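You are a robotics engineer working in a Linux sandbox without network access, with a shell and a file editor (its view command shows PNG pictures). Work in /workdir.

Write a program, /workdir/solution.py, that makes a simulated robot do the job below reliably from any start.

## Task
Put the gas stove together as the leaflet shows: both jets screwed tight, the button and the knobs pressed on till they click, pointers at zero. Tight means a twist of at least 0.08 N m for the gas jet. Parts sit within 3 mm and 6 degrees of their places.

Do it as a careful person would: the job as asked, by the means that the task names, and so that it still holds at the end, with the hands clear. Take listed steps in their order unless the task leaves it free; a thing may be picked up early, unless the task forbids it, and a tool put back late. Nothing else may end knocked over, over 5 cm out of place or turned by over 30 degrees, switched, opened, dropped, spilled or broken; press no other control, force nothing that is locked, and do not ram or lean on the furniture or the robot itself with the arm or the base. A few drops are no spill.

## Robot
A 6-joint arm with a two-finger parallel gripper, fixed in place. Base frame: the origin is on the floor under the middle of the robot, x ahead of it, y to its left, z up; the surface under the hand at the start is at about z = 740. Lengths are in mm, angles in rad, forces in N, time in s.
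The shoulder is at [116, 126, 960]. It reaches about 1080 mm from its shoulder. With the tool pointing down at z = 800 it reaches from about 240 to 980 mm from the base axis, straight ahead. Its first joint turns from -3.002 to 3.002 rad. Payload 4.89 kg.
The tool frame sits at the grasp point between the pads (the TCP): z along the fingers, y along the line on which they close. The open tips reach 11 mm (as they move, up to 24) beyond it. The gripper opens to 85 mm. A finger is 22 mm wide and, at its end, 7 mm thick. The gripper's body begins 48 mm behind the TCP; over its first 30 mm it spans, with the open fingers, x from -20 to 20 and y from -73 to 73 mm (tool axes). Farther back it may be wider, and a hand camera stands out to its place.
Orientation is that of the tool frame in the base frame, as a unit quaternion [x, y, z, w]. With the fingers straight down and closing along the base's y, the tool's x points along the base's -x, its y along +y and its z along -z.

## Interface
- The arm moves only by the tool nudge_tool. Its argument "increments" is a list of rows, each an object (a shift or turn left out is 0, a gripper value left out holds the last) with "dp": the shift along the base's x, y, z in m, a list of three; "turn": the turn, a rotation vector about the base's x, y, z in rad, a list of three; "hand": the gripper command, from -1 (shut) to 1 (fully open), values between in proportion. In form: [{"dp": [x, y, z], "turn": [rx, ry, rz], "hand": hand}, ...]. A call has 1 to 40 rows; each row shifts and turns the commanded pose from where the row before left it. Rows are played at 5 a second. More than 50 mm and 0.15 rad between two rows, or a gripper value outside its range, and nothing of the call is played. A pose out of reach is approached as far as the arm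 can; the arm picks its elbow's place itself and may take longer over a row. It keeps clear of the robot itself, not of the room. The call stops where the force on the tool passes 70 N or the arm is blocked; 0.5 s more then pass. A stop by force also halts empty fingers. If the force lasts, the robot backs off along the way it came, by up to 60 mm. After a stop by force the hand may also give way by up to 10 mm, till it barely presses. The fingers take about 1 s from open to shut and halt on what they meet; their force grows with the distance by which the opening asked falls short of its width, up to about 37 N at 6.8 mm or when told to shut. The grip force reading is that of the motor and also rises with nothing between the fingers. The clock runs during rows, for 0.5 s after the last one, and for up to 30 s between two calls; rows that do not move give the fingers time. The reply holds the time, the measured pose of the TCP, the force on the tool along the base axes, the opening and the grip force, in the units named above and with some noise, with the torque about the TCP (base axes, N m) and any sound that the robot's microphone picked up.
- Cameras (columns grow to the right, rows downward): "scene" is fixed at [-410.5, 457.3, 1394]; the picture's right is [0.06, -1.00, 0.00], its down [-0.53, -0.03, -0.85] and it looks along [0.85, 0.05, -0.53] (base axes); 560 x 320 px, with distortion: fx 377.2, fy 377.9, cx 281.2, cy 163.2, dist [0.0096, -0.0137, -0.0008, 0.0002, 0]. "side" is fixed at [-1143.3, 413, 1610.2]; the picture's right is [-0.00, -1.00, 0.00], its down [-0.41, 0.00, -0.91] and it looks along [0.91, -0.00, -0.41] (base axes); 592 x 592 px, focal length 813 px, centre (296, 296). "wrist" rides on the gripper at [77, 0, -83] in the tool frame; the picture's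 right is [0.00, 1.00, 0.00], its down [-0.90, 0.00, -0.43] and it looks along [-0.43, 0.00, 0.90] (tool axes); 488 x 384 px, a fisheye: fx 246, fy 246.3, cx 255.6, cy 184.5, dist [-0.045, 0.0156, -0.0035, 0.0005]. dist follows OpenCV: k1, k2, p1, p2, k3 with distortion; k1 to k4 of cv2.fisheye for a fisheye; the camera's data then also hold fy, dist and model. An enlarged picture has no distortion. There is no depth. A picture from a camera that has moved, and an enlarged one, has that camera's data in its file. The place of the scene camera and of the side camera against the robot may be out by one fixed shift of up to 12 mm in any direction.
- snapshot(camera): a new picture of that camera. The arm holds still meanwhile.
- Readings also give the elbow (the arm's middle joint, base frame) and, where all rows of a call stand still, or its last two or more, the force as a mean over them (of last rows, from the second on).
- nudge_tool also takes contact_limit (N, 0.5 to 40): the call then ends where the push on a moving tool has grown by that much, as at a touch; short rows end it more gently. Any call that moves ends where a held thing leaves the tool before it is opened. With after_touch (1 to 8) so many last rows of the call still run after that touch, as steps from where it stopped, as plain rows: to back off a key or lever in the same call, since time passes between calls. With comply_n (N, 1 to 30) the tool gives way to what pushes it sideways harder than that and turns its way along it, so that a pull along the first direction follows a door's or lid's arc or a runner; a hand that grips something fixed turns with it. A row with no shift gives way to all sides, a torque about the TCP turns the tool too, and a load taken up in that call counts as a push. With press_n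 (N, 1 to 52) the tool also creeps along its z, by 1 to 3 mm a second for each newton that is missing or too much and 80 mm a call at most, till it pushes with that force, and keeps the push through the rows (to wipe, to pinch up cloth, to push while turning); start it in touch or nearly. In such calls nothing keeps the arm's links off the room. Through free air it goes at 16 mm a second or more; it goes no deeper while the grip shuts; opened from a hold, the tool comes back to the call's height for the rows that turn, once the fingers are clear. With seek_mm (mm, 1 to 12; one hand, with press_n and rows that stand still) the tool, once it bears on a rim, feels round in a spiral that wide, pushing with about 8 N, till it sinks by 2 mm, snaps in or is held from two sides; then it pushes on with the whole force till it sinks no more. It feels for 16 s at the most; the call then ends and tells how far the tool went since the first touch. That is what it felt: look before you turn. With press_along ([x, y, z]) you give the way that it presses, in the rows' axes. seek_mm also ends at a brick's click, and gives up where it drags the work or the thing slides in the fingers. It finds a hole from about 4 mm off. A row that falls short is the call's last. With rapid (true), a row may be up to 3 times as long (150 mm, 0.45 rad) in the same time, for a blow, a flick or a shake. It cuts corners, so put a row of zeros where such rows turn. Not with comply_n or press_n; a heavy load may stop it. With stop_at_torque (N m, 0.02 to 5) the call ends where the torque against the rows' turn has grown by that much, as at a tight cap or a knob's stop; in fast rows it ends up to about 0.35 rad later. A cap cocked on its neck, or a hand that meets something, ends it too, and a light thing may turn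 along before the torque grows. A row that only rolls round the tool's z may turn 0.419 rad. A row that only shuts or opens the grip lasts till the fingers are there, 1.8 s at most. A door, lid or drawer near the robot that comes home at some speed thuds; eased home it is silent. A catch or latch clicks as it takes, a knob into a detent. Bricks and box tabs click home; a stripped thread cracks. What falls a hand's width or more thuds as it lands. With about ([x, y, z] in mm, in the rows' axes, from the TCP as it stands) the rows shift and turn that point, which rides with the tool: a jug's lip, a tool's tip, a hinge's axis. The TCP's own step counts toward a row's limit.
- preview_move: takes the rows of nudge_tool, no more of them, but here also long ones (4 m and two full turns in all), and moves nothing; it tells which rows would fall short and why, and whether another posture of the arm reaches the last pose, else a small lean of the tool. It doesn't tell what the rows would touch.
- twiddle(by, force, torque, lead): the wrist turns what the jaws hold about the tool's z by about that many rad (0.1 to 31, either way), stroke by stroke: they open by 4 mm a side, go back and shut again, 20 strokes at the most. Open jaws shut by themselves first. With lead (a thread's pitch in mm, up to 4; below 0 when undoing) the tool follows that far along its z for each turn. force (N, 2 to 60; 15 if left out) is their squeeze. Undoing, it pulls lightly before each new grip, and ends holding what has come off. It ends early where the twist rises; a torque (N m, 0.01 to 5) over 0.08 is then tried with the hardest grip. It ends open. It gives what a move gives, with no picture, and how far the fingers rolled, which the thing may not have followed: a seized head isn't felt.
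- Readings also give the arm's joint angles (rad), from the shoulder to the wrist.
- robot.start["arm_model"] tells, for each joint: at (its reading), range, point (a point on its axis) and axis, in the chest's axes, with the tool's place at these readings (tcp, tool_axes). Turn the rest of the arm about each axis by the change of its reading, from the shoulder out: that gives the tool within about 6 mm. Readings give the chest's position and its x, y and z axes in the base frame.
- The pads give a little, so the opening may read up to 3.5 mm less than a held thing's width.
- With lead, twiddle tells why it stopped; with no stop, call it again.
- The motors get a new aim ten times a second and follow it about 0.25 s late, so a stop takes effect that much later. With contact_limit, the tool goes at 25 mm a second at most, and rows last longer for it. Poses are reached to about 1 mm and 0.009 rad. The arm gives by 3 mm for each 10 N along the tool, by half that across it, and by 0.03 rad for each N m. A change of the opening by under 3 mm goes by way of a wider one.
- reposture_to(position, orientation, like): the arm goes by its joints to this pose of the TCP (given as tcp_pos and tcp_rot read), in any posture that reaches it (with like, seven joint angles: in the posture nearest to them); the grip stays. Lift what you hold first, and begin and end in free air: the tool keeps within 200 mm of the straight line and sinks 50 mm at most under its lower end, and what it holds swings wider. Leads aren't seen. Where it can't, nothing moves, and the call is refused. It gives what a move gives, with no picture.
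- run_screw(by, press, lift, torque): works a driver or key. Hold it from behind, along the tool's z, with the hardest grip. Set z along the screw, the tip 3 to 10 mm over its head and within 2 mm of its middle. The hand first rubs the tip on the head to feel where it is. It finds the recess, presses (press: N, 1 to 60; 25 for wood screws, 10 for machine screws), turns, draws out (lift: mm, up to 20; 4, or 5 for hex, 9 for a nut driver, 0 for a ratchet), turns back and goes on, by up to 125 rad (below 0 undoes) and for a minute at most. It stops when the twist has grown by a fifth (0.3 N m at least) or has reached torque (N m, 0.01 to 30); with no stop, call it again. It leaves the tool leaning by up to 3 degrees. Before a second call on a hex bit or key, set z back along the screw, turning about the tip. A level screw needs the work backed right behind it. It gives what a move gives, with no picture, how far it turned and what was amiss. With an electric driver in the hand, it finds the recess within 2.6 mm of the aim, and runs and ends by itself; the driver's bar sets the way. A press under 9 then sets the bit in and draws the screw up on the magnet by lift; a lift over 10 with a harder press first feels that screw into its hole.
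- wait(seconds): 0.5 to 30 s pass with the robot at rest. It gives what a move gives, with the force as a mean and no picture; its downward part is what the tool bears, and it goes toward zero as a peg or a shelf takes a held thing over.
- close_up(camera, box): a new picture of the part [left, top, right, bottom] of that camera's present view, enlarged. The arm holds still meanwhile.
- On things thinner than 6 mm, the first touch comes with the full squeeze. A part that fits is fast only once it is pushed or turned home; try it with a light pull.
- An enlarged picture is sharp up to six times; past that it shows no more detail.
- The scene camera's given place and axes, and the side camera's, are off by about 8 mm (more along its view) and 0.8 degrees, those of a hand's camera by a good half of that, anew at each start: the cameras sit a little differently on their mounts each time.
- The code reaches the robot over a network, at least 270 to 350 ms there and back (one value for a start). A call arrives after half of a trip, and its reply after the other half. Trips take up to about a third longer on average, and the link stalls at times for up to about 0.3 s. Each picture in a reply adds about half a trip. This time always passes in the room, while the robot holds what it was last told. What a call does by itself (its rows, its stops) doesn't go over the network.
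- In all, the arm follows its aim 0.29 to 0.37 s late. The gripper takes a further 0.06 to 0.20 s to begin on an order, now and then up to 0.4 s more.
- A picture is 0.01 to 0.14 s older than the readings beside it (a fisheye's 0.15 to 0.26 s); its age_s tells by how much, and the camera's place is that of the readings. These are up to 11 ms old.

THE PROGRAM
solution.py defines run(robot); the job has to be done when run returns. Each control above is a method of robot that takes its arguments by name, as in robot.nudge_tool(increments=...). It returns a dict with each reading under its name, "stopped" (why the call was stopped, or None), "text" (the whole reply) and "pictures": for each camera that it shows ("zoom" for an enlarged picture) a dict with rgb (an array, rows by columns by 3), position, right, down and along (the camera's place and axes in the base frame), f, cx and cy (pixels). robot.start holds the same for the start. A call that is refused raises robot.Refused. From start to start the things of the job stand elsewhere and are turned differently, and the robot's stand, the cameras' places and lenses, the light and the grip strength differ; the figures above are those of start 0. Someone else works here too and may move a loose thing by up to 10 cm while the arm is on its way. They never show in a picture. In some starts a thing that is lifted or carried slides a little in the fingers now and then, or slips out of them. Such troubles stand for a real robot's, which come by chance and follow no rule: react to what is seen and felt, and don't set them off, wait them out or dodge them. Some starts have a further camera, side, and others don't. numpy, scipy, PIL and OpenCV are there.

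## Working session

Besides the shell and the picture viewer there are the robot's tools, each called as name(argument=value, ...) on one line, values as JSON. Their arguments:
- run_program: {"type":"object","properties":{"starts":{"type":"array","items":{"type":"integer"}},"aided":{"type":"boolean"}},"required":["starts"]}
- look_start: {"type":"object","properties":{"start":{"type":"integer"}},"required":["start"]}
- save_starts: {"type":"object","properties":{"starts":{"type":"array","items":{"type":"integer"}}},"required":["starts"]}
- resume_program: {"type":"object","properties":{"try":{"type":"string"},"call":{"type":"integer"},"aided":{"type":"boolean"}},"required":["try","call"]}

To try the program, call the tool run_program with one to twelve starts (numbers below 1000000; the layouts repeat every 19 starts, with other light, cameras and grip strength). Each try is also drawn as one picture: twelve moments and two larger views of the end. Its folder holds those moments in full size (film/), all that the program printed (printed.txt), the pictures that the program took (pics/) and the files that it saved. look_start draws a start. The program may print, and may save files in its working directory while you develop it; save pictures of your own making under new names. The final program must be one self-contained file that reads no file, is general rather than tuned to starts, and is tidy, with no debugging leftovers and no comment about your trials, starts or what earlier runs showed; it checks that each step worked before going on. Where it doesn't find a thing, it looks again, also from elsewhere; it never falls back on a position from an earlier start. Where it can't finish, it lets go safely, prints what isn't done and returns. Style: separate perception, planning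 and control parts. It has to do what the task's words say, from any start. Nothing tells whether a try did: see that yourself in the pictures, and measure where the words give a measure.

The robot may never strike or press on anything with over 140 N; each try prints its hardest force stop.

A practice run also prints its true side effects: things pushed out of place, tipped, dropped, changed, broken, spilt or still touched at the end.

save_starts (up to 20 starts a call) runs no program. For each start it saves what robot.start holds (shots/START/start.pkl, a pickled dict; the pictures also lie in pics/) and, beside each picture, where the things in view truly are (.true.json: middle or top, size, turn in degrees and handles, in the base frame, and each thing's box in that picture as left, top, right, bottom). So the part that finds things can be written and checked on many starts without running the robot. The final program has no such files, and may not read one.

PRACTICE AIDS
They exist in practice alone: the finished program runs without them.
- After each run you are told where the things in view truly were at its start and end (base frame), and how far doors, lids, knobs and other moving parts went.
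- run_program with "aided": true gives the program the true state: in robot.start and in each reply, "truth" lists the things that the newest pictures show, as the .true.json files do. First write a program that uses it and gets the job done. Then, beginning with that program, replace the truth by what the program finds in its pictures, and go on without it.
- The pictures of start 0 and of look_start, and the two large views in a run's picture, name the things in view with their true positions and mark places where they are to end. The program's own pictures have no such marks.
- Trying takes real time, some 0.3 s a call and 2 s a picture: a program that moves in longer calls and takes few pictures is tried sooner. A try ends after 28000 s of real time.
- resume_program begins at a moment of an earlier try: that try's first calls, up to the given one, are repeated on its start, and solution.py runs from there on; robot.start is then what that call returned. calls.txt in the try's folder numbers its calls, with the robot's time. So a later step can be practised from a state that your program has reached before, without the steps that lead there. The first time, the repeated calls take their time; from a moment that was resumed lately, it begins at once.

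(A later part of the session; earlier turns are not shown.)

```bash
cd /workdir; wc -l src/*.py; cat src/p4b_fallen.py
```

```text
    64 src/p0_head.py
    88 src/p1_shapes.py
   106 src/p2_kit.py
    50 src/p2b_solid.py
   177 src/p3_view.py
   436 src/p4_find.py
   133 src/p4b_fallen.py
   482 src/p5_plan.py
   142 src/p6_ctrl.py
   568 src/p7_job.py
  2246 total


# ---------------------------------------------------------------- parts that have fallen

class SolidFit(EdgeFit):
    """Lays a part on the views' edges whichever way it is turned."""

    def __init__(self, kind, views):
        self.kind, self.solid = kind, SOLIDS[kind]
        super().__init__(self.solid.shape, views)
        self.core = (self.shape[:, :3] - 2 * unit(self.shape[:, 6:9] + self.shape[:, 9:12]))[::5]
        self.section = np.zeros((200, 240), np.uint8)
        if self.solid.profile:
            cv2.fillPoly(self.section, [np.int32(4 * np.array(self.solid.profile) + (0, 8))], 1)
            self.section = cv2.erode(self.section, np.ones((5, 5)))

    def visible(self, pose, view):
        points, pixels, normals = super().visible(pose, view)
        towards = unit(apply(inverse(pose), view.place) - points)
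        x, y, z = np.moveaxis(points[:, None] + np.geomspace(1.5, 40, 12)[:, None] * towards[:, None], -1, 0)
        seen = ~self.section[np.int32(4 * z + 8).clip(0, 199), np.int32(4 * np.hypot(x, y)).clip(0, 239)].any(1)
        return points[seen], pixels[seen], normals[seen]

    def attitudes(self, step=np.pi / 12):
        """All ways in which the part can be turned about its middle; finer for a bar that stands or lies flat."""
        spins = np.arange(0, self.solid.period or step, step * (2 if self.kind is KNOB else 1))
        turns = [turn(z=yaw) @ turn(y=tilt) @ turn(z=spin)
                 for tilt in np.arange(0, np.pi + step / 2, step) for spin in spins
                 for yaw in np.linspace(0, 2 * np.pi, 1 + int(2 * np.pi * abs(np.sin(tilt)) / step), endpoint=False)]
        if self.kind in BARS:
            turns += [turn(z=yaw) @ turn(x=roll) for roll in (0, np.pi / 2) for yaw in np.arange(0, 2 * np.pi, 0.09)]
        return [one @ shift(z=-self.kind.height / 2) for one in turns]

    def rough_poses(self, spot, places, grain):
        """For each attitude the best of the places (near spot) for the part's middle, the likeliest first."""
        half = int(0.75 * self.kind.size / grain)
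        layers = []
        for view in self.views:
            factor = 1 / (grain * view.scale(spot))
            small = cv2.resize(view.rgb, None, fx=factor, fy=factor, interpolation=cv2.INTER_AREA)
            match = colour(small, self.solid.colour)
            image = np.dstack([edge_field(small), match - 0.7 * blur(match, self.kind.radius / grain + 3)])
            columns, rows = np.int32((view.project(places) + 0.5) * factor).clip(0, len(small) - 1).T
            layers.append((view, factor, np.pad(image, [(half, half), (half, half), (0, 0)]), (rows, columns)))
        found = []
        for attitude in self.attitudes():
            pose, marks, count = shift(*spot) @ attitude, 0.0, 0
            for view, factor, image, cells in layers:
                _, pixels, normals = self.visible(pose, view)
                spots = np.r_[pixels, view.project(apply(pose, self.core))] - view.project(spot)
                values = block_diag(doubled(normals), np.full((len(self.core), 1), len(pixels) / len(self.core)))
                kernel = np.zeros((2 * half + 1, 2 * half + 1, 3), np.float32)
                np.add.at(kernel, tuple(np.int32(spots * factor + half + 0.5).clip(0, 2 * half).T[::-1]), values)
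                marks = marks + cv2.matchTemplate(image, kernel, cv2.TM_CCORR)[cells]
                count += len(pixels)
            found.append((marks.max() / (count + 1), shift(*places[marks.argmax()]) @ attitude))
        return [pose for _, pose in sorted(found, key=lambda entry: -entry[0])]

    def settle(self, pose, grain):
        for reach in (2.5 * grain, 1.2 * grain, 1.0):
            pose = self.refine(pose, np.eye(4), range(6), reach)
        return pose

    def polish(self, pose):
        """The best fit that is only a little shifted from that pose."""
        span = self.kind.size / 15
        return self.settle(self.search([pose], lattice(span, span / 7, *np.eye(3)), 0.7), 1)

    def support(self, pose):
        return (self.marks(pose) - 0.25).sum()


def hide(mask, plan, camera, blocks):
    """Clears those cells of a plan's mask that the blocks cover as seen from the camera."""
    camera = apply(inverse(plan.frame), camera)
    for x, y, yaw, half_x, half_y, radius, top in blocks:
        corners = (oblong(2 * half_x, 2 * half_y)[:, None] + polygon(radius + 4, 12)).reshape(-1, 2)
        corners = apply(inverse(plan.frame) @ shift(x, y, top) @ turn(z=yaw), np.c_[corners, 0 * corners[:, 0]])
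        if corners[0, 2] > -10:
            cast = camera + (corners - camera) * camera[2] / (camera[2] - corners[0, 2])
            cells = np.r_[corners, cast][:, :2] / plan.step + (plan.count - 1) / 2
            cv2.fillConvexPoly(mask, cv2.convexHull(np.int32(cells.round())), 0)


def oddness(views, blocks, plan, kind):
    """How much each cell of the plan stands out from the ground in the colour of that kind."""
    total, weights = np.zeros((2, *plan.count[::-1]), np.float32)
    name = SOLIDS[kind].colour
    for view in views:
        rgb, weight = plan.lay(view)
        usual = cv2.medianBlur(rgb.astype(np.uint8), 61).astype(np.float32)
        odd = ramp(abs(np.log((rgb + 8) / (usual + 8))).max(-1), 0.1, 0.4)
        match = colour(rgb, "grey") * (rgb[..., 2] < usual[..., 2]) if name == "dark" else colour(rgb, name)
        hide(weight, plan, view.place, blocks)
        total += weight * odd * match
        weights += weight
    return total / (weights + 0.05)


def find_odd_spots(now, before, plan, ground, kind):
    """Marks and places on the ground (a mask of the plan) where a part of that kind may newly lie.

    now and before each hold views and the blocks of what is known to stand in them.
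    """
    odd = oddness(*now, plan, kind) - 0.8 * cv2.dilate(oddness(*before, plan, kind), np.ones((3, 3)))
    radius = np.linalg.norm(plan.offsets(kind.size), axis=-1) / (kind.size / 2)
    area = (24 if kind in BARS else 0.6 * kind.span) * kind.span / plan.step ** 2
    marks = correlate(np.maximum(odd, 0) * ground, np.clip(1.3 - radius ** 2, 0, 1) / area)
    return [(mark, place) for mark, place, _ in plan.peaks(marks, kind.span / 2 + 20, 4)]


def grain_of(kind):
    """The coarseness with which a part of that kind is searched for."""
    return np.clip(kind.size / 28, 1, 5)


def fit_fallen(kind, views, places, guess, is_vacant):
    """The pose of a part that lies anyhow with its middle at one of the places, and the fit's quality.

    guess is a likely pose; is_vacant tells whether points are free of known things.
    """
    fit, grain = SolidFit(kind, views), grain_of(kind)
    poses = [fit.polish(guess)]
    if kind not in (KNOB, *BARS) or fit.quality(poses[0]) < 0.64:
        poses += [fit.settle(pose, grain) for pose in [guess, *fit.rough_poses(places.mean(0), places, grain)[:20]]]
        poses += [fit.polish(pose) for pose in sorted(poses, key=fit.support)[-4:]]
    poses = [pose for pose in poses if is_vacant(apply(pose, fit.core)).mean() > 0.3]
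    if not poses:
        return guess, 0.0
    pose = max(poses, key=fit.support)
    if kind is TUBE and pose[2, 2] < 0:
        pose = pose @ shift(z=kind.height) @ DOWN
    return pose, fit.quality(pose)
```

```bash
cd /workdir; cat src/p7_job.py
```

```text
class Job:
    """Finds the stove and its parts and does the leaflet's steps one after the other."""

    def __init__(self, robot):
        self.robot = robot
        self.world = World(Reach(robot.start))
        self.arm = Arm(robot, self.world)
        self.eye = Eye(robot, self.arm)
        self.perch = raised(self.arm.aim, TABLE_GUESS + 360 - self.arm.aim[2, 3])
        self.wrong_guesses = []     # at the stove's place
        self.specks = None      # of the enamel, in the stove's frame
        self.first = None       # the world as it was first seen, and the views of it
        self.stale = False      # the stove seems to have moved
        self.fallen = False     # some part has fallen
        self.sides = cycle((1, -1))     # to which an upper bar is canted
        self.part = None        # the part in the hand, with the pose that it was taken from
        self.held = None        # its pose in the tool's frame
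        self.width = None       # its width between the pads

    def travel(self, goal):
        """Goes over all obstacles to the goal, with the part or else with open fingers."""
        if self.part is None:
            way, opening = self.world.route(self.arm.aim, goal, OPEN), OPEN
        else:
            way, opening = self.world.route(self.arm.aim, goal, self.width, part_balls(self.part.kind, self.held)), None
        self.arm.move(*way, opening=opening, settle=True)

    # ------------------------------------------------------------ looking round

    def spot_the_stove(self):
        """The rough pose of the stove's middle: from the scene camera, or else from all cameras as the hand turns."""
        arm, cameras = self.arm, self.robot.start["pictures"]
        plan = Plan(shift(z=TABLE_GUESS + STOVE_HEIGHT), (1100, 1100), 8)
        if self.world.stove is None:
            arm.move(self.perch, opening=OPEN, settle=True)
        else:
            self.travel(self.perch)
        found = [spot_stove(View(cameras["scene"]), plan)]
        for yaw in (0, 1.3, -1.3, None):
            found = [(mark, middle) for mark, middle in found
                     if mark > 0.4 and all(np.linalg.norm((middle - old)[:2, 3]) > 200 for old in self.wrong_guesses)]
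            if found:
                return max(found, key=lambda entry: entry[0])[1]
            if yaw is not None:
                arm.move(self.perch @ turn(z=yaw), settle=True)
                found = [spot_stove(View(self.robot.snapshot(camera=name)["pictures"][name]), plan) for name in cameras]
        self.wrong_guesses.clear()
        raise Setback("the stove is nowhere to be seen")

    def overview(self):
        """Pictures of the whole table from high above."""
        table, views = self.world.table, []
        for near, side in ((1, -1), (1, 0), (1, 1), (0, 1), (0, 0), (0, -1)):
            target = apply(table, (150 - 350 * near, 390 * side, 0))
            place = apply(table, (30 - 270 * near, 190 * side, 440))
            for _ in range(3):
                tool = aimed(place, target, yaw_of(table))
                place = place + (self.arm.reach.within(tool, 30) - tool)[:3, 3]
            self.travel(self.arm.reach.within(aimed(place, target, yaw_of(table))))
            views += [self.eye.whole(), self.eye.close(target, 0.9 * np.linalg.norm(target - place))]
        return views

    def study_stove(self, middle):
        """Looks at the stove from many sides, to find the camera's true mount and the stove's pose."""
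        pictures, tools = [], []
        for along, roll, lean_x, lean_y, distance in (
                (0, 0, -0.1, 0, 380), (-60, 0, -0.45, 0.2, 230), (60, 0, 0.1, -0.2, 230),
                (0, -1.1, 0.1, 0.3, 270), (-70, -2.2, -0.15, 0, 210), (60, -2.2, -0.45, -0.1, 300),
                (60, -0.7, -0.3, -0.35, 220), (0, 1.1, 0.1, -0.3, 320), (70, 2.2, -0.15, 0, 210),
                (-60, 1.6, -0.4, 0.3, 230)):
            target = apply(middle, (along, 0, 0))
            yaw = self.arm.reach.yaw_for(target, roll)
            for upright in (1, 0.5, 0):
                place = target + distance * unit(apply(turn(z=yaw), (lean_x * upright, lean_y * upright, 1)))
                tool = aimed(place, target, yaw)
                posture = self.arm.reach.solve(tool)
                if posture.spare > 15 and posture.room > 0 and self.world.is_clear(tool, OPEN, margin=35):
                    self.travel(tool)
                    pictures.append(self.eye.close(target, max(190, distance * 0.85)).picture)
                    tools.append(self.arm.pose)
                    break
        self.eye.mount, self.eye.bias = fit_mount(pictures, tools)
        found = calibrate([View(picture, bias=self.eye.bias, gains=self.eye.gains) for picture in pictures], middle)
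        if found is None or found[2] > 0.5:
            raise Setback("the pictures of the stove don't agree")
        self.eye.error, specks, _ = found
        middle = raised(middle, specks[0, 2] - middle[2, 3])
        stove, quality = fit_stove([self.eye.view(picture) for picture in pictures], middle)
        if quality < 0.45:
            raise Setback("the stove's sockets are not where they should be")
        self.set_stove(stove)
        self.specks = apply(inverse(stove), specks)

    def set_stove(self, stove):
        x, y, z = (stove @ STOVE_MIDDLE)[:3, 3]
        self.world.stove = stove
        self.world.table = shift(x, y, z - STOVE_HEIGHT) @ turn(z=np.arctan2(y, x))

    def prepare(self):
        world = self.world
        middle = self.spot_the_stove()
        self.set_stove(middle @ inverse(STOVE_MIDDLE))
        views = self.overview()
        plan = Plan(middle, (320, 320), 4)
        mark, closer = max((spot_stove(view, plan) for view in views[2::6]), key=lambda found: found[0])
        if mark < 0.3:
            self.wrong_guesses.append(middle)
            raise Setback("the stove is not where it seemed to be")
        self.set_stove(closer @ inverse(STOVE_MIDDLE))
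        grey = table_colour(views, world.table, world.is_free)
        self.eye.gains = self.eye.gains * grey.mean() / grey
        world.leaflet = find_leaflet(views, world.table)
        self.study_stove(closer)
        views = [self.eye.view(view.picture) for view in views]
        world.leaflet = find_leaflet(views, world.table) or world.leaflet
        world.rims = find_rims(views, world.table)
        self.take_stock(views)
        self.first = replace(world, loose=[replace(part) for part in world.loose], seated=[]), views

    def take_stock(self, views, lost=None):
        """Finds the parts that are still to go on, but for one of the kind lost."""
        world = self.world
        known, strays = ([part for part in world.loose if part.stray == stray] for stray in (False, True))
        wanted = Counter(kind for kind, _ in STEPS[len(world.seated):]) - Counter([lost, *(part.kind for part in strays)])
        world.loose = list(strays)
        for part in find_parts(views, world.table, world.is_free, list(wanted.elements()), known):
            part.stray = self.fallen and part not in known
            if part in known or all(np.linalg.norm((part.middle - stray.middle)[:2]) > 20 for stray in strays):
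                world.loose.append(part)
        world.note_racks()

    def look_at(self, target, size, towards=UP, distance=240):
        """An enlarged picture of the target from about that direction."""
        self.travel(self.world.lookout(target, distance, towards, self.arm.aim))
        return self.eye.close(target, size)

    def look_round(self, part, target, size):
        """Enlarged pictures from three sides of a part near the target; a standing bar is seen from its flank."""
        table, flank = self.world.table, part.pose[:3, 1]
        yaws = yaw_of(table) + np.pi + 2.1 * np.arange(3)
        if part.kind in BARS and part.upright:
            x, y, _ = flank * np.sign(flank @ (table - part.pose)[:3, 3])
            yaws = np.arctan2(y, x) + np.array([-0.9, 0.9, np.pi])
        return [self.look_at(target, size, UP + 0.7 * side, np.clip(1.4 * size, 220, 330)) for side in outward(yaws)]

    def find_stove_again(self):
        middle = self.world.stove @ STOVE_MIDDLE
        for _ in range(3):
            view = self.look_at(middle[:3, 3], 300, distance=300)
            for half in (0, np.pi):
                stove = follow_stove(view, middle @ turn(z=half) @ inverse(STOVE_MIDDLE), self.specks, 24)
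                if stove is not None:
                    self.stale = False
                    return self.set_stove(stove)
            middle = spot_stove(self.eye.whole(), Plan(middle, (320, 320), 4))[1]
        raise Setback("the stove cannot be made out")

    # ------------------------------------------------------------ finding a part

    def measure(self, part, home):
        """Measures a standing part from close by. Tells whether it is there, and puts its kind right."""
        kind, world = part.kind, self.world
        middle, size = apply(part.pose, (0, 0, kind.height * 0.6)), kind.span + 45
        if kind in BARS:
            across = part.pose[:3, 1] * np.sign(part.pose[:3, 1] @ (world.table - part.pose)[:3, 3])
            views = [self.look_at(middle, size, 0.6 * across + UP, 300)]
        else:
            self.travel(raised(self.plan_grasp(part, home).tool, HOVER))
            views = [self.eye.close(middle, size)]
        kinds = (JET, BUTTON) if kind in (JET, BUTTON) else (kind,)
        fits = {one: fit_standing(one, views, part.pose, 10) for one in kinds}
        if max(quality for _, quality in fits.values()) < 0.62:
            views = [self.look_at(middle, size)] + (views if kind in BARS else [])
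            fits = {one: fit_standing(one, views, part.pose, 10) for one in kinds}
        kind = max(fits, key=lambda one: fits[one][1])
        pose, quality = fits[kind]
        if quality < 0.55:
            return False
        part.kind = bar_kind(kind, views, pose) if kind in BARS else kind
        part.pose, part.sure = pose, True
        return True

    def examine(self, part, reach=0):
        """Measures a part that may lie anyhow within reach of its pose, until it shows where it was last found.

        Tells whether it is there, and puts its kind right.
        """
        world = self.world
        for _ in range(4):
            kind, before = part.kind, part.middle
            places = world.resting_places(kind, before, max(reach, 12 + kind.size / 5))
            if len(places) == 0:
                break
            target = places.mean(0) if reach else before
            views = self.look_round(part, target, kind.size + 2 * max(reach, 25))
            kinds = (JET, BUTTON) if kind in (JET, BUTTON) and not part.sure else (kind,)
            fits = {one: fit_fallen(one, views, places, part.pose, world.is_vacant) for one in kinds}
            part.kind = max(fits, key=lambda one: fits[one][1])
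            part.pose, quality = fits[part.kind]
            if quality < 0.48:
                break
            if reach == 0 and np.linalg.norm(part.middle - before) < 12:
                if kind in BARS:
                    part.kind = bar_kind(kind, views, part.pose)
                part.sure = True
                return quality > (0.48 if kind is KNOB else 0.62 if kind in BARS and not part.upright else 0.55)
            reach = 0
        return False

    def inspect(self, part, home):
        """Measures a loose part afresh, and forgets it if it is not there. Tells whether it is."""
        world = self.world
        if part.stray:
            world.loose.remove(part)
            if not self.examine(part):
                return False
            world.loose.append(part)
            if part.upright and part.kind not in BARS:
                part.pose = world.levelled(part)
                self.measure(part, home)
        elif not self.measure(part, home):
            world.loose.remove(part)
            return False
        return True

    def search(self, kind, hints):
        """Looks all over the table for a part that has got away; hints are poses that it may be near."""
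        world, views = self.world, self.overview()
        self.take_stock(views, lost=kind)
        leads = [(mark, shift(*place), 15 + kind.size / 4)
                 for mark, place in world.odd_spots(views, kind, *self.first) if mark > 0.25]
        leads += [(0.5, hint, 55) for hint in hints]
        tried = []
        for _, pose, reach in sorted(leads, key=lambda lead: -lead[0])[:8]:
            part = Part(kind, pose, sure=True, stray=True)
            if all(np.linalg.norm((pose - other)[:2, 3]) > 15 for other in tried):
                tried.append(pose)
                if self.examine(part, reach):
                    world.loose.append(part)
                    if part.kind is kind:
                        return

    def find(self, kind, home):
        """A loose part of that kind, freshly measured."""
        world, doubts = self.world, []
        for look_again in (None, lambda: self.take_stock(self.overview()), lambda: self.search(kind, doubts)):
            if look_again:
                look_again()
            while choices := [part for part in world.loose if part.kind is kind] or \
                    [part for part in world.loose if part.kind is LOOKALIKE.get(kind) and not part.sure]:
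                part = min(choices, key=lambda part: (not part.stray, np.linalg.norm((part.pose - home)[:2, 3])))
                doubts.append(part.pose)
                if not self.inspect(part, home):
                    print(f"the {kind.name} is not where it was seen")
                    break
                if part.kind is kind:
                    return part
        raise Mishap(f"no {kind.name} is to be seen")

    # ------------------------------------------------------------ taking it

    def plan_grasp(self, part, home):
        grasp = self.world.grasp(part, home, self.arm.aim) if part.upright else self.world.rescue(part, home)
        if grasp is None:
            raise Setback(f"the {part.kind.name} is out of reach")
        return grasp

    def take(self, part, home):
        arm, world, kind = self.arm, self.world, part.kind
        tool, self.width = self.plan_grasp(part, home)
        world.failed.append(tool)
        opening, above = self.width + 2 * SPARE, kind.height - kind.tips + 8
        before = shift(*above * part.pose[:3, 2]) @ tool if part.upright else tool @ shift(z=-28)
        way = world.route(arm.aim, raised(before, HOVER - above if part.upright else 45), OPEN)
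        if part.stray:
            arm.move(*way[:-1], opening=opening)
            if any(arm.feel(goal, 8, 5) > 0.5 for goal in (way[-1], before)):
                raise Setback(f"the hand met something over the {kind.name}")
            way = []
        arm.move(*way, before, opening=opening, settle=True)
        arm.align()
        if arm.feel(tool, 5, 4) > (3.5 if part.stray else 0.5):
            raise Setback(f"the fingers met something on their way to the {kind.name}")
        arm.ease()
        arm.grip(0)
        if not self.grips():
            arm.grip(opening)
            raise Setback(f"the fingers did not shut on the {kind.name}")
        miss = inverse(arm.pose) @ tool
        held = shift(miss[0, 3], 0, miss[2, 3]) @ turn(y=rotvec(miss)[1]) @ inverse(tool) @ part.pose
        out = part.pose[:3, 2] if tilt_of(part.pose) < 0.5 else UP
        if part.stray and arm.feel(shift(*10 * out) @ arm.aim, 14, 3) > 0.5:
            arm.move(tool)
            arm.grip(opening)
            raise Setback(f"the {kind.name} is stuck")
        world.loose.remove(part)
        self.part, self.held = part, held
        arm.move(shift(*30 * out) @ arm.aim, step=12)

    def grips(self):
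        return self.width - 4 < self.arm.width < self.width + 2.5

    def check_grip(self):
        if not self.grips():
            raise Setback(f"the {self.part.kind.name} has slipped in the fingers")

    def check_hold(self):
        """Measures how the part lies in the fingers; a bar shows only edge-on there."""
        kind = self.part.kind
        self.check_grip()
        if kind not in BARS:
            view = self.eye.close(kind.middle(self.arm.pose @ self.held), kind.span + 25)
            self.held, quality = fit_held(kind, view, self.arm.pose, self.held)
            if quality < 0.4:
                raise Setback(f"the {kind.name} lies askew in the fingers")

    def let_go(self):
        """Opens the fingers without a push on the part, and draws them back."""
        arm = self.arm
        self.part = None
        arm.ease()
        arm.grip(self.width + 2 * SPARE)
        arm.move(arm.reach.within(arm.aim @ shift(z=-RETREAT), 3), step=10)

    def set_down(self):
        """Stands the held part on the table. A bar comes down beside the stove and is then leant against it."""
        arm, kind = self.arm, self.part.kind
        tool = self.world.standing(kind, self.held, self.width)[1]
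        aside = self.world.off_the_wall(kind, tool @ self.held)
        self.world.failed.append(tool)
        self.travel(raised(shift(*aside) @ tool, 60))
        if arm.feel(raised(shift(*aside) @ tool, -10), 8 if kind in BARS else 3, 2.5) > 20 and "reach" in arm.stop:
            raise Setback(f"the arm cannot set the {kind.name} down there")
        self.world.failed.pop()
        if aside.any():
            arm.ease()
            arm.move(raised(arm.aim, 2), settle=True)
            arm.feel(shift(*-1.35 * aside) @ arm.aim, 2, 0.68)
            arm.feel(raised(arm.aim, -8), 3, 1.5)
        self.world.loose.append(Part(kind, arm.pose @ self.held, sure=True, stray=True))
        self.let_go()

    def fetch(self, kind, home):
        """Takes a part of that kind so that it can go home, first standing it up if it has fallen."""
        for _ in range(5):
            part = self.find(kind, home)
            self.take(part, home)
            if part.upright or self.world.can_go_home(kind, self.held, self.width, home):
                return
            self.set_down()
        raise Setback(f"the {kind.name} does not stand up")

    # ------------------------------------------------------------ putting it on

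    def check_stove(self):
        """Makes sure that the stove has stayed in its place, or follows it."""
        for size, reach in ((200, 8), (280, 24)):
            view = self.eye.close(apply(self.arm.pose, (60, 0, 40)), size)
            stove = follow_stove(view, self.world.stove, self.specks, reach)
            if stove is not None:
                return self.set_stove(stove)
        self.stale = True
        raise Setback("the stove is not where it was")

    def feet(self, home):
        """Where the two ends of the held part's underside are, in the frame of its home."""
        ends = np.outer((-1, 1), (self.part.kind.half_length, 0, 0))
        return apply(inverse(home) @ self.arm.pose @ self.held, ends)

    def height_over(self, home):
        return self.feet(home)[:, 2].max()

    def insert(self, home):
        """Lowers the held part into its home and lets it find its way in."""
        arm, kind, tool = self.arm, self.part.kind, home @ inverse(self.held)
        arm.move(raised(tool, kind.lead + (12 if kind in BARS else 4)), step=20, settle=True)
        arm.align()
        arm.feel(raised(tool, -2.5), 3, 1.3)
        self.check_grip()
        if self.height_over(home) > 1.2:
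            arm.press(4, comply_n=1 if kind in BARS else 2)

    def seat(self, home):
        """Puts a part that only rests in its place into it. Tells whether it went home."""
        self.insert(home)
        if self.height_over(home) > 1.5:
            self.arm.press(8, **(dict(comply_n=1) if self.part.kind in BARS else dict(seek_mm=3)))
        return self.height_over(home) < (7 if self.part.kind in BARS else 2)

    def cross(self, home):
        """Puts an upper bar across the lower one, which may lean aside in its sockets. Tells whether it went home.

        Canted a little, its notch catches the lower beam beside that beam's own notch and draws it upright.
        Then the feet enter their sockets, and the bar rights itself until the two notches meet.
        """
        arm, side = self.arm, next(self.sides)

        def at(along, height, cant=0.035):
            return home @ shift(along, 0, height) @ turn(x=side * cant) @ inverse(self.held)

        view = self.eye.close(apply(home, 60 * UP), 190)
        lean = fit_lean(view, home @ turn(z=np.pi / 2)) @ home[:3, 0]
        arm.move(at(lean, 28), step=20, settle=True)
        arm.align()
        arm.feel(at(lean, SOCKET_HEIGHT + 1), 3, 1.3)
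        for end in np.copysign(9.5, lean) * np.array([1, -1]):
            if self.height_over(home) > 15.3:
                way = end - self.feet(home)[:, 0].mean()
                arm.press(3, [shift(*step * home[:3, 0]) @ arm.aim for step in np.linspace(0, way, 8 + int(abs(way)))],
                          contact_limit=6)
                arm.press(3, [arm.aim] * 5, comply_n=1)
        if self.height_over(home) > 15.3:
            return False
        arm.move(at(self.feet(home)[:, 0].mean(), SOCKET_HEIGHT + 2), at(0, SOCKET_HEIGHT + 2), step=3, settle=True)
        arm.align()
        arm.feel(at(0, 6), 3, 1.3)
        if self.height_over(home) > SOCKET_HEIGHT - 2:
            arm.press(4, comply_n=1)
        along, _, height = apply(inverse(home) @ arm.aim @ self.held, 0 * UP)
        arm.press(4, [at(along, height, cant) for cant in np.r_[np.linspace(0.035, -0.015, 16), -0.007, 0, 0, 0]])
        if self.height_over(home) > 1.5:
            arm.press(8, comply_n=1)
        return self.height_over(home) < 7

    def level_bar(self):
        """Presses the held bar's feet on the table: that undoes a turn in the fingers and shows how far it has slid."""
        arm, world = self.arm, self.world
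        spot, blocks = world.free_spot(self.part.kind), world.blocks()
        tool = min((spot @ turn(z=yaw) @ inverse(self.held) for yaw in np.arange(12) * np.pi / 6),
                   key=lambda tool: world.cost(tool, self.width, blocks, 50))
        self.travel(raised(tool, 50))
        arm.feel(raised(tool, -10), 10, 2)
        arm.press(6)
        pose, grip = arm.pose @ self.held, shift(*apply(arm.pose, 18 * UP))
        pose = grip @ turn(*pose[2, 0] * pose[:3, 1]) @ inverse(grip) @ pose
        self.held = inverse(arm.pose) @ raised(pose, (spot - pose)[2, 3])

    def click(self, home):
        """Presses a knob or the button onto its spindle. Tells whether it clicked."""
        arm = self.arm
        arm.sounds.clear()
        self.insert(home)
        for force in (12, 15, 22):
            if arm.has_heard_click() or self.height_over(home) < -3:
                break
            arm.press(force, **(dict(seek_mm=3) if self.height_over(home) > 4 and force > 12 else dict(comply_n=3)))
        return arm.has_heard_click()

    def screw(self, home):
        """Starts the jet's thread without letting go, then turns it stroke by stroke. Tells whether it took."""
        arm = self.arm
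        self.insert(home)
        if self.height_over(home) > 5.5:
            arm.press(6, seek_mm=2)
        if self.height_over(home) > 5.5:
            return False
        axis = shift(*(arm.pose @ self.held)[:3, 3])
        room = ROLL_LIMIT - arm.reach.solve(arm.pose).roll
        arm.press(4, [axis @ turn(z=-angle) @ inverse(axis) @ arm.aim for angle in np.arange(0.14, room, 0.14)])
        arm.ease()
        arm.grip(JET.width + 8)
        centred = home @ grip_on(JET, arm.reach.yaw_for(home[:3, 3], 0) - yaw_of(home), 0, 0, 0)
        arm.move(raised(centred, (arm.pose - centred)[2, 3]), settle=True)
        arm.align()
        for _ in range(4):
            arm.twiddle(by=31, force=20, torque=0.14, lead=1.0)
            if "torque asked" in arm.stop:
                return True
        raise Setback("the gas jet does not get tight")

    def is_home(self, kind, home):
        """Looks whether the part sits in its home: from where the hand is, and in doubt from all round."""
        def shows(views, least):
            pose, quality = fit_seated(kind, views, home)
            return quality > least and is_at(kind, pose, home)

        middle = kind.middle(home)
        return (kind not in BARS and shows([self.eye.close(middle, kind.span + 40)], 0.65)) \
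            or shows(self.look_round(Part(kind, home), middle, kind.size + 30), 0.5)

    def put_on(self, kind, place):
        """Fetches a part, brings it to its place on the stove and fastens it there."""
        arm, world = self.arm, self.world
        self.fetch(kind, world.home(kind, place))
        fasten = {JET: self.screw, UPPER_BAR: self.cross, KNOB: self.click, BUTTON: self.click}.get(kind, self.seat)
        for attempt, slid in enumerate((0, 0, 1.5, -3, 4.5, -6) if kind in BARS else (0, 0)):
            if kind in BARS and attempt in (1, 4):
                self.level_bar()
            self.held = self.held @ shift(slid)
            yaw = world.seating(kind, self.held, world.home(kind, place), roll=-2.6 if kind is JET else None)[1]
            stance = place @ turn(z=yaw)
            self.travel(world.over(kind, world.home(kind, stance), self.held))
            self.check_stove()
            self.check_hold()
            if fasten(world.home(kind, stance)):
                break
        else:
            raise Setback(f"the {kind.name} does not go home")
        world.seated.append((kind, place))
        self.let_go()
        arm.move(arm.reach.within(raised(arm.aim, 45), 8), opening=OPEN, settle=True)

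    def mount(self, step):
        """Does that step of the leaflet and checks it."""
        world, (kind, place) = self.world, STEPS[step]
        if len(world.seated) == step:
            self.put_on(kind, place)
        home = world.home(kind, place)
        if not self.is_home(kind, home):
            world.seated.pop()
            world.loose.append(Part(kind, home, sure=True, stray=True))
            raise Setback(f"the {kind.name} does not sit in its place")
        world.failed.clear()

    # ------------------------------------------------------------ the whole job

    def get_clear(self):
        """Rises after a setback, sets down what is still held, and gives the part that has fallen, if any."""
        arm = self.arm
        last = arm.pose
        arm.move(arm.reach.within(raised(arm.aim @ shift(z=-20), 35), 8), step=15)
        if self.part is not None and arm.opening == 0 and arm.width > 2.5:
            self.set_down()
        part, self.part = self.part, None
        return part, last

    def recover(self):
        part, last = self.get_clear()
        if self.stale:
            self.find_stove_again()
        if part is not None:
            self.fallen = True
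            self.search(part.kind, self.world.landings(part, last @ self.held))

    def persist(self, step, *arguments):
        """Tries a step until it works or keeps failing. Tells whether it worked."""
        setbacks = Counter()
        for _ in range(14):
            try:
                if setbacks:
                    self.recover()
                step(*arguments)
                return True
            except (Setback, self.robot.Refused, ValueError, np.linalg.LinAlgError) as setback:
                print(setback)
                setbacks[str(setback)[:30]] += 1
                if setbacks[str(setback)[:30]] >= getattr(setback, "tries", 3):
                    break
        return False

    def withdraw(self):
        self.get_clear()
        self.arm.move(self.arm.reach.within(raised(self.arm.aim, max(0, TABLE_GUESS + 330 - self.arm.aim[2, 3]))))

    def run(self):
        if self.persist(self.prepare):
            for step in range(len(STEPS)):
                if not self.persist(self.mount, step):
                    break
        self.persist(self.withdraw)
        missing = [kind.name for kind, _ in STEPS[len(self.world.seated):]]
        print("not done: " + ", ".join(missing) if missing else "the stove is put together")


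def run(robot):
    Job(robot).run()
```

```bash
cd /workdir; cat src/p0_head.py src/p1_shapes.py src/p2_kit.py src/p2b_solid.py
```

```text
"""Puts the gas stove together in the order of its leaflet.

Lengths are in mm and angles in rad. A pose is a 4 x 4 matrix in the frame of the arm's readings.
The file has four parts: what is known of the kit, perception, planning and control.
"""
from collections import Counter, namedtuple
from dataclasses import dataclass, field, replace
from functools import cached_property, lru_cache
from itertools import combinations, cycle, product

import cv2
import numpy as np
from scipy.linalg import block_diag
from scipy.optimize import least_squares
from scipy.spatial import cKDTree
from scipy.spatial.transform import Rotation

cv2.setNumThreads(1)

UP = np.array([0.0, 0.0, 1.0])


def turn(x=0.0, y=0.0, z=0.0):
    """The pose that turns by a rotation vector."""
    pose = np.eye(4)
    pose[:3, :3] = Rotation.from_rotvec([x, y, z]).as_matrix()
    return pose


def shift(x=0.0, y=0.0, z=0.0):
    pose = np.eye(4)
    pose[:3, 3] = x, y, z
    return pose


def inverse(pose):
    return np.linalg.inv(pose)


def apply(pose, points):
    return np.asarray(points, float) @ pose[:3, :3].T + pose[:3, 3]


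def rotvec(pose):
    return Rotation.from_matrix(pose[:3, :3]).as_rotvec()


def yaw_of(pose):
    return np.arctan2(pose[1, 0] - pose[0, 1], pose[0, 0] + pose[1, 1])


def tilt_of(pose):
    return np.arccos(np.clip(pose[2, 2], -1, 1))


def wrap(angle):
    return (angle + np.pi) % (2 * np.pi) - np.pi


def unit(vectors):
    return vectors / np.maximum(np.linalg.norm(vectors, axis=-1, keepdims=True), 1e-9)


DOWN = turn(y=np.pi)    # fingers down; the hand's camera then looks ahead along +x


# ======================================================================================
# The kit: shapes of the parts and their places on the stove
# ======================================================================================
# A shape is a table of points on a thing's edges. A row holds the point, the edge's direction,
# the normals of the two faces that meet there, and 1 if it shows only as an outline.

def outward(angles):
    return np.stack([np.cos(angles), np.sin(angles), 0 * angles], -1)


def ring(radius, z, side=0):
    """A level circle, seen from above (side 0), on an outer wall (1) or on an inner wall (-1)."""
    out = outward(np.linspace(0, 2 * np.pi, int(24 + 1.5 * radius), endpoint=False))
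    normal = side * out if side else 0 * out + UP
    return np.c_[radius * out + z * UP, np.cross(UP, out), normal, normal, np.zeros(len(out))]


def line(a, b, normal, other=None, outline=False):
    a, b = np.array(a, float), np.array(b, float)
    length = np.linalg.norm(b - a)
    count = int(max(2, min(length / 2, 8 + length / 8)))
    rest = np.r_[(b - a) / length, normal, normal if other is None else other, outline]
    return np.array([np.r_[a + (k + 0.5) / count * (b - a), rest] for k in range(count)])


def prism(corners, low, high, smooth=False):
    """An upright prism over corners that run anticlockwise; smooth ones show only their outline."""
    corners = np.c_[corners, np.zeros(len(corners))]
    following = np.roll(corners, -1, 0)
    faces = unit(np.cross(following - corners, UP))
    edges = []
    for a, b, face, before in zip(corners, following, faces, np.roll(faces, 1, 0)):
        if high > low:
            edges.append(line(a + low * UP, a + high * UP, face, before, outline=True))
        if not smooth:
            edges.append(line(a + high * UP, b + high * UP, UP))
        if not smooth and high > low:
            edges.append(line(a + low * UP, b + low * UP, face))
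    return np.vstack(edges)


def polygon(radius, count):
    return radius * outward(2 * np.pi * np.arange(count) / count)[:, :2]


def oblong(length, width):
    return np.array([[1, 1], [-1, 1], [-1, -1], [1, -1]]) * [length / 2, width / 2]


def cylinder(radius, low, high):
    return np.vstack([ring(radius, high), ring(radius, low, 1),
                      prism(polygon(radius, 48), low, high, smooth=True)])


def slab(corners, low, high, outline=False):
    """All edges of an upright prism over corners that run anticlockwise."""
    corners = np.c_[corners, np.zeros(len(corners))]
    following = np.roll(corners, -1, 0)
    faces = unit(np.cross(following - corners, UP))
    edges = []
    for a, b, face, before in zip(corners, following, faces, np.roll(faces, 1, 0)):
        edges += [line(a + low * UP, a + high * UP, face, before, outline),
                  line(a + low * UP, b + low * UP, face, -UP, outline),
                  line(a + high * UP, b + high * UP, face, UP, outline)]
    return np.vstack(edges)


def lathe(profile):
    """All edges of a turned body. Its profile lists radii and heights and runs anticlockwise."""
    corners = np.insert(np.array(profile, float), 1, 0, axis=1)
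    following = np.roll(corners, -1, 0)
    faces = unit(np.cross((0, 1, 0), following - corners))
    edges = []
    for a, b, face, before in zip(corners, following, faces, np.roll(faces, 1, 0)):
        if a[0] > 0:
            point = np.r_[a, 0, 1, 0, face, before, 0][None]
            edges += [moved(point, turn(z=yaw)) for yaw in np.arange(0, 2 * np.pi, 1 / (2 + a[0] / 3))]
        if face[0] > 0.5:
            side = line(a, b, *(apply(turn(z=yaw), face) for yaw in (-np.pi / 48, np.pi / 48)), outline=True)
            edges += [moved(side, turn(z=np.pi * k / 24)) for k in range(48)]
    return np.vstack(edges)


def moved(shape, pose):
    turned = [shape[:, k:k + 3] @ pose[:3, :3].T for k in (3, 6, 9)]
    return np.c_[apply(pose, shape[:, :3]), np.hstack(turned), shape[:, 12]]


@dataclass(eq=False)
class Kind:
    """A sort of part. Its frame lies in the middle of its underside as it stands upright."""
    name: str
    shape: np.ndarray
    radius: float
    height: float
    face: tuple             # how it shows from above: height, inner radius, colour
    width: float            # what the fingers shut on
    tips: float             # height of the fingertips in the grip
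    seat: float             # height of its underside over the stove's top once it is home
    lead: float             # how much higher it stands if it has missed its place
    floor: float = 3.0      # lowest height for the corner of a leaning finger
    grips: tuple = tuple((np.pi * k / 12, 0, 0) for k in range(24))     # yaw, shift along, across
    stances: int = 24       # how many yaws will do on the stove
    half_length: float = 0.0
    cant: float = 0.0       # how far the fingers point inwards when they grip off the middle

    @property
    def span(self):
        return 2 * (self.radius + self.half_length)

    @property
    def size(self):
        return np.hypot(self.span, self.height)

    def middle(self, pose):
        return apply(pose, self.height / 2 * UP)


def crown(name, radius):
    shape = np.vstack([cylinder(radius, 12, 24), ring(radius - 5.1, 24), ring(radius - 5.3, 11.6, -1)])
    return Kind(name, shape, radius, 24, (24, radius - 5, "yellow"), 2 * radius, 12.5, 37, 8)


def cap(name, radius):
    shape = cylinder(radius - 0.1, 6.5, 12.3)
    return Kind(name, shape, radius, 14, (12, 0, "dark"), 2 * radius, 6.8, 55, 6)


def bar(name, offsets):
    beam = moved(prism(oblong(17, 6), -62, 62, smooth=True), shift(z=86.5) @ turn(y=np.pi / 2))
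    legs = [moved(prism(oblong(12, 6), 28, 76, smooth=True), shift(x)) for x in (-70.7, 70.7)]
    grips = tuple((yaw, along, 0) for yaw in (0, np.pi) for along in offsets)
    return Kind(name, np.vstack([beam, *legs]), 3, 95, None, 6, 81, 0, 17,
                grips=grips, stances=2, half_length=74)


DISH = Kind("drip dish",
            np.vstack([ring(54.9, 19), ring(51.8, 19), ring(43, 3), ring(16.2, 3), ring(54.9, 12, 1)]),
            55, 19, (18, 51.5, "grey"), 7.2, 9.5, 0, 17, floor=9.5, cant=0.42,
            grips=tuple((np.pi * k / 12, 0, side) for k in range(24) for side in (-50.1, 50.1)))
JET = Kind("gas jet",
           np.vstack([prism(polygon(9, 6), 0, 11.8), prism(polygon(5.7, 6), 12, 12), ring(0.8, 16)[::3]]),
           9, 16, (12, 0, "yellow"), 17.5, 3, 17, 7, grips=tuple((np.pi * (k + 0.5) / 6, 0, 0) for k in range(12)))
TUBE = Kind("mixer tube", np.vstack([cylinder(15, 0, 40), ring(12.3, 40), ring(11.3, 39, -1)]),
            15, 40, (40, 11.8, "grey"), 30, 20, 5, 28)
KNOB = Kind("knob", np.vstack([cylinder(15.8, 0, 12.6), prism(oblong(7.4, 30), 25.6, 25.6)]),
            16, 26, (12, 0, "red"), 8, 16, 4, 12, floor=15.5,
            grips=((np.pi / 2, 0, 0), (-np.pi / 2, 0, 0)), stances=1)
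BUTTON = Kind("button", cylinder(9.5, 0, 17), 9.5, 19, (18, 0, "yellow"), 19, 5, 4, 12)
LARGE_CROWN, SMALL_CROWN = crown("large flame crown", 29), crown("small flame crown", 22)
LARGE_CAP, SMALL_CAP = cap("large burner cap", 29), cap("small burner cap", 22)
LOWER_BAR, UPPER_BAR = bar("lower pan bar", (0, -20, 20, -40, 40)), bar("upper pan bar", (-20, 20, -40, 40))
BARS = LOWER_BAR, UPPER_BAR
LOOKALIKE = {JET: BUTTON, BUTTON: JET, LOWER_BAR: UPPER_BAR, UPPER_BAR: LOWER_BAR}
BAR_IN_RACK = 6             # height of a racked bar's feet over the table
SLOT_SPACING = 40           # of the two bars in a rack
BLADE = 8                   # how far a knob's pointer lies from its middle, towards -y

# The stove's frame lies on its top between the burners; the zero marks are towards -y.
STOVE_HEIGHT, SOCKET_HEIGHT = 46, 12
STOVE_MIDDLE, STOVE_HALF = shift(y=-22.5), np.array([178, 103.5])
LEFT, RIGHT = shift(-90), shift(90)
SPINDLES = [shift(x, -95) for x in (0, -90, 90)]
SOCKETS = [burner @ turn(z=np.pi * k / 4) @ shift(70.7) for burner in (LEFT, RIGHT) for k in (1, 3, 5, 7)]
STOVE_SHAPE = np.vstack(
    [moved(np.vstack([prism(oblong(18.6, 12.6), 0, 11.9), prism(oblong(13.3, 7.3), 12, 12)]), at)
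     for at in SOCKETS]
    + [moved(np.vstack([ring(15.4, 4), ring(10.6, 16.5)]), at) for at in (LEFT, RIGHT)]
    + [moved(ring(6.9, 3.7), at) for at in SPINDLES])

# The leaflet's steps in their order. A knob with no turn in the stove's frame points at zero.
STEPS = [(DISH, LEFT), (DISH, RIGHT), (JET, LEFT), (JET, RIGHT), (TUBE, LEFT), (TUBE, RIGHT),
         (LARGE_CROWN, LEFT), (SMALL_CROWN, RIGHT), (LARGE_CAP, LEFT), (SMALL_CAP, RIGHT),
         (LOWER_BAR, LEFT @ turn(z=np.pi / 4)), (LOWER_BAR, RIGHT @ turn(z=np.pi / 4)),
         (UPPER_BAR, LEFT @ turn(z=-np.pi / 4)), (UPPER_BAR, RIGHT @ turn(z=-np.pi / 4)),
         (BUTTON, SPINDLES[0]), (KNOB, SPINDLES[1]), (KNOB, SPINDLES[2])]


@dataclass(eq=False)
class Part:
    kind: Kind
    pose: np.ndarray
    sure: bool = False      # told from its lookalike at close range
    stray: bool = False     # it may have fallen and lie anyhow

    @property
    def middle(self):
        return self.kind.middle(self.pose)

    @property
    def upright(self):
        return tilt_of(self.pose) < (0.3 if self.kind in BARS else 0.09)


@dataclass
class Solid:
    """A part as it shows from all sides, and the ways to take it wherever it has fallen."""
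    colour: str
    profile: list           # of its turned body
    holds: list             # frames (the fingers shut along their y) with the width there
    details: tuple = ()     # further edges
    period: float = 0.0     # the turn about its axis after which it looks the same; 0 if it is round

    @cached_property
    def shape(self):
        return np.vstack([lathe(self.profile), *self.details] if self.profile else self.details)


def girdle(height, width):
    return [(turn(z=np.pi * k / 12) @ shift(z=height), width) for k in range(24)]


def crown_solid(r):
    profile = [(0, 0), (10.7, 0), (10.7, 9), (r - 3, 9), (r, 12), (r, 24), (r - 5.2, 24), (r - 5.2, 11.6), (0, 11.6)]
    return Solid("yellow", profile, girdle(18, 2 * r))


def cap_solid(r):
    return Solid("dark", [(0, 0), (r - 6.8, 0), (r - 6.3, 6.5), (r, 6.5), (r, 12.3), (0, 14)], girdle(9.4, 2 * r))


def bar_solid(notch_on_top):
    lower, upper = [(-3.5, 78), (-3.5, 86.5), (3.5, 86.5), (3.5, 78)], [(3.5, 95), (3.5, 86.5), (-3.5, 86.5), (-3.5, 95)]
    outline = [(-76.7, 0), (-64.7, 0), (-64.7, 78), *lower * (not notch_on_top), (64.7, 78), (64.7, 0), (76.7, 0),
               (76.7, 91), (73, 95), *upper * notch_on_top, (-73, 95), (-76.7, 91)]
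    holds = [(turn(z=yaw) @ shift(x, 0, 87), 6) for yaw in (0, np.pi) for x in (-40, -20, 20, 40)]
    holds += [(turn(z=yaw) @ shift(0, y, 63), 12) for yaw in (-np.pi / 2, np.pi / 2) for y in (-70.7, 70.7)]
    holds += [(shift(x, 0, 86.5) @ turn(x=roll), 17) for roll in (-np.pi / 2, np.pi / 2) for x in (-20, 20)]
    return Solid("dark", [], holds, [moved(slab(outline, -3, 3, outline=True), turn(x=np.pi / 2))], np.pi)


SOLIDS = {
    DISH: Solid("grey", [(16.2, 0), (45, 0), (54.9, 12), (54.9, 19), (51.8, 19), (51.8, 13), (43, 3), (16.2, 3)],
                [(turn(z=yaw) @ shift(0, 1.05 * side, 15) @ turn(x=-DISH.cant * np.sign(side)), DISH.width)
                 for yaw, _, side in DISH.grips]),
    JET: Solid("yellow", [(0, 12), (5.2, 12), (2.6, 16), (0, 16)], girdle(6, 17), [slab(polygon(9, 6), 0, 12)], np.pi / 3),
    TUBE: Solid("grey", [(12, 0), (15, 0), (15, 40), (12, 40)], girdle(20, 30)),
    KNOB: Solid("red", [(3.7, 0), (15.9, 0), (15.9, 12.3), (0, 12.3), (0, 8), (3.7, 8)], girdle(6.5, 32),
                [slab(oblong(7, 28.6), 9, 25.2, outline=True)], np.pi),
    BUTTON: Solid("yellow", [(3.7, 0), (9.5, 0), (9.5, 17), (8, 19), (0, 19), (0, 8), (3.7, 8)], girdle(9, 19)),
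    LARGE_CROWN: crown_solid(29), SMALL_CROWN: crown_solid(22), LARGE_CAP: cap_solid(29), SMALL_CAP: cap_solid(22),
    LOWER_BAR: bar_solid(True), UPPER_BAR: bar_solid(False)}
```

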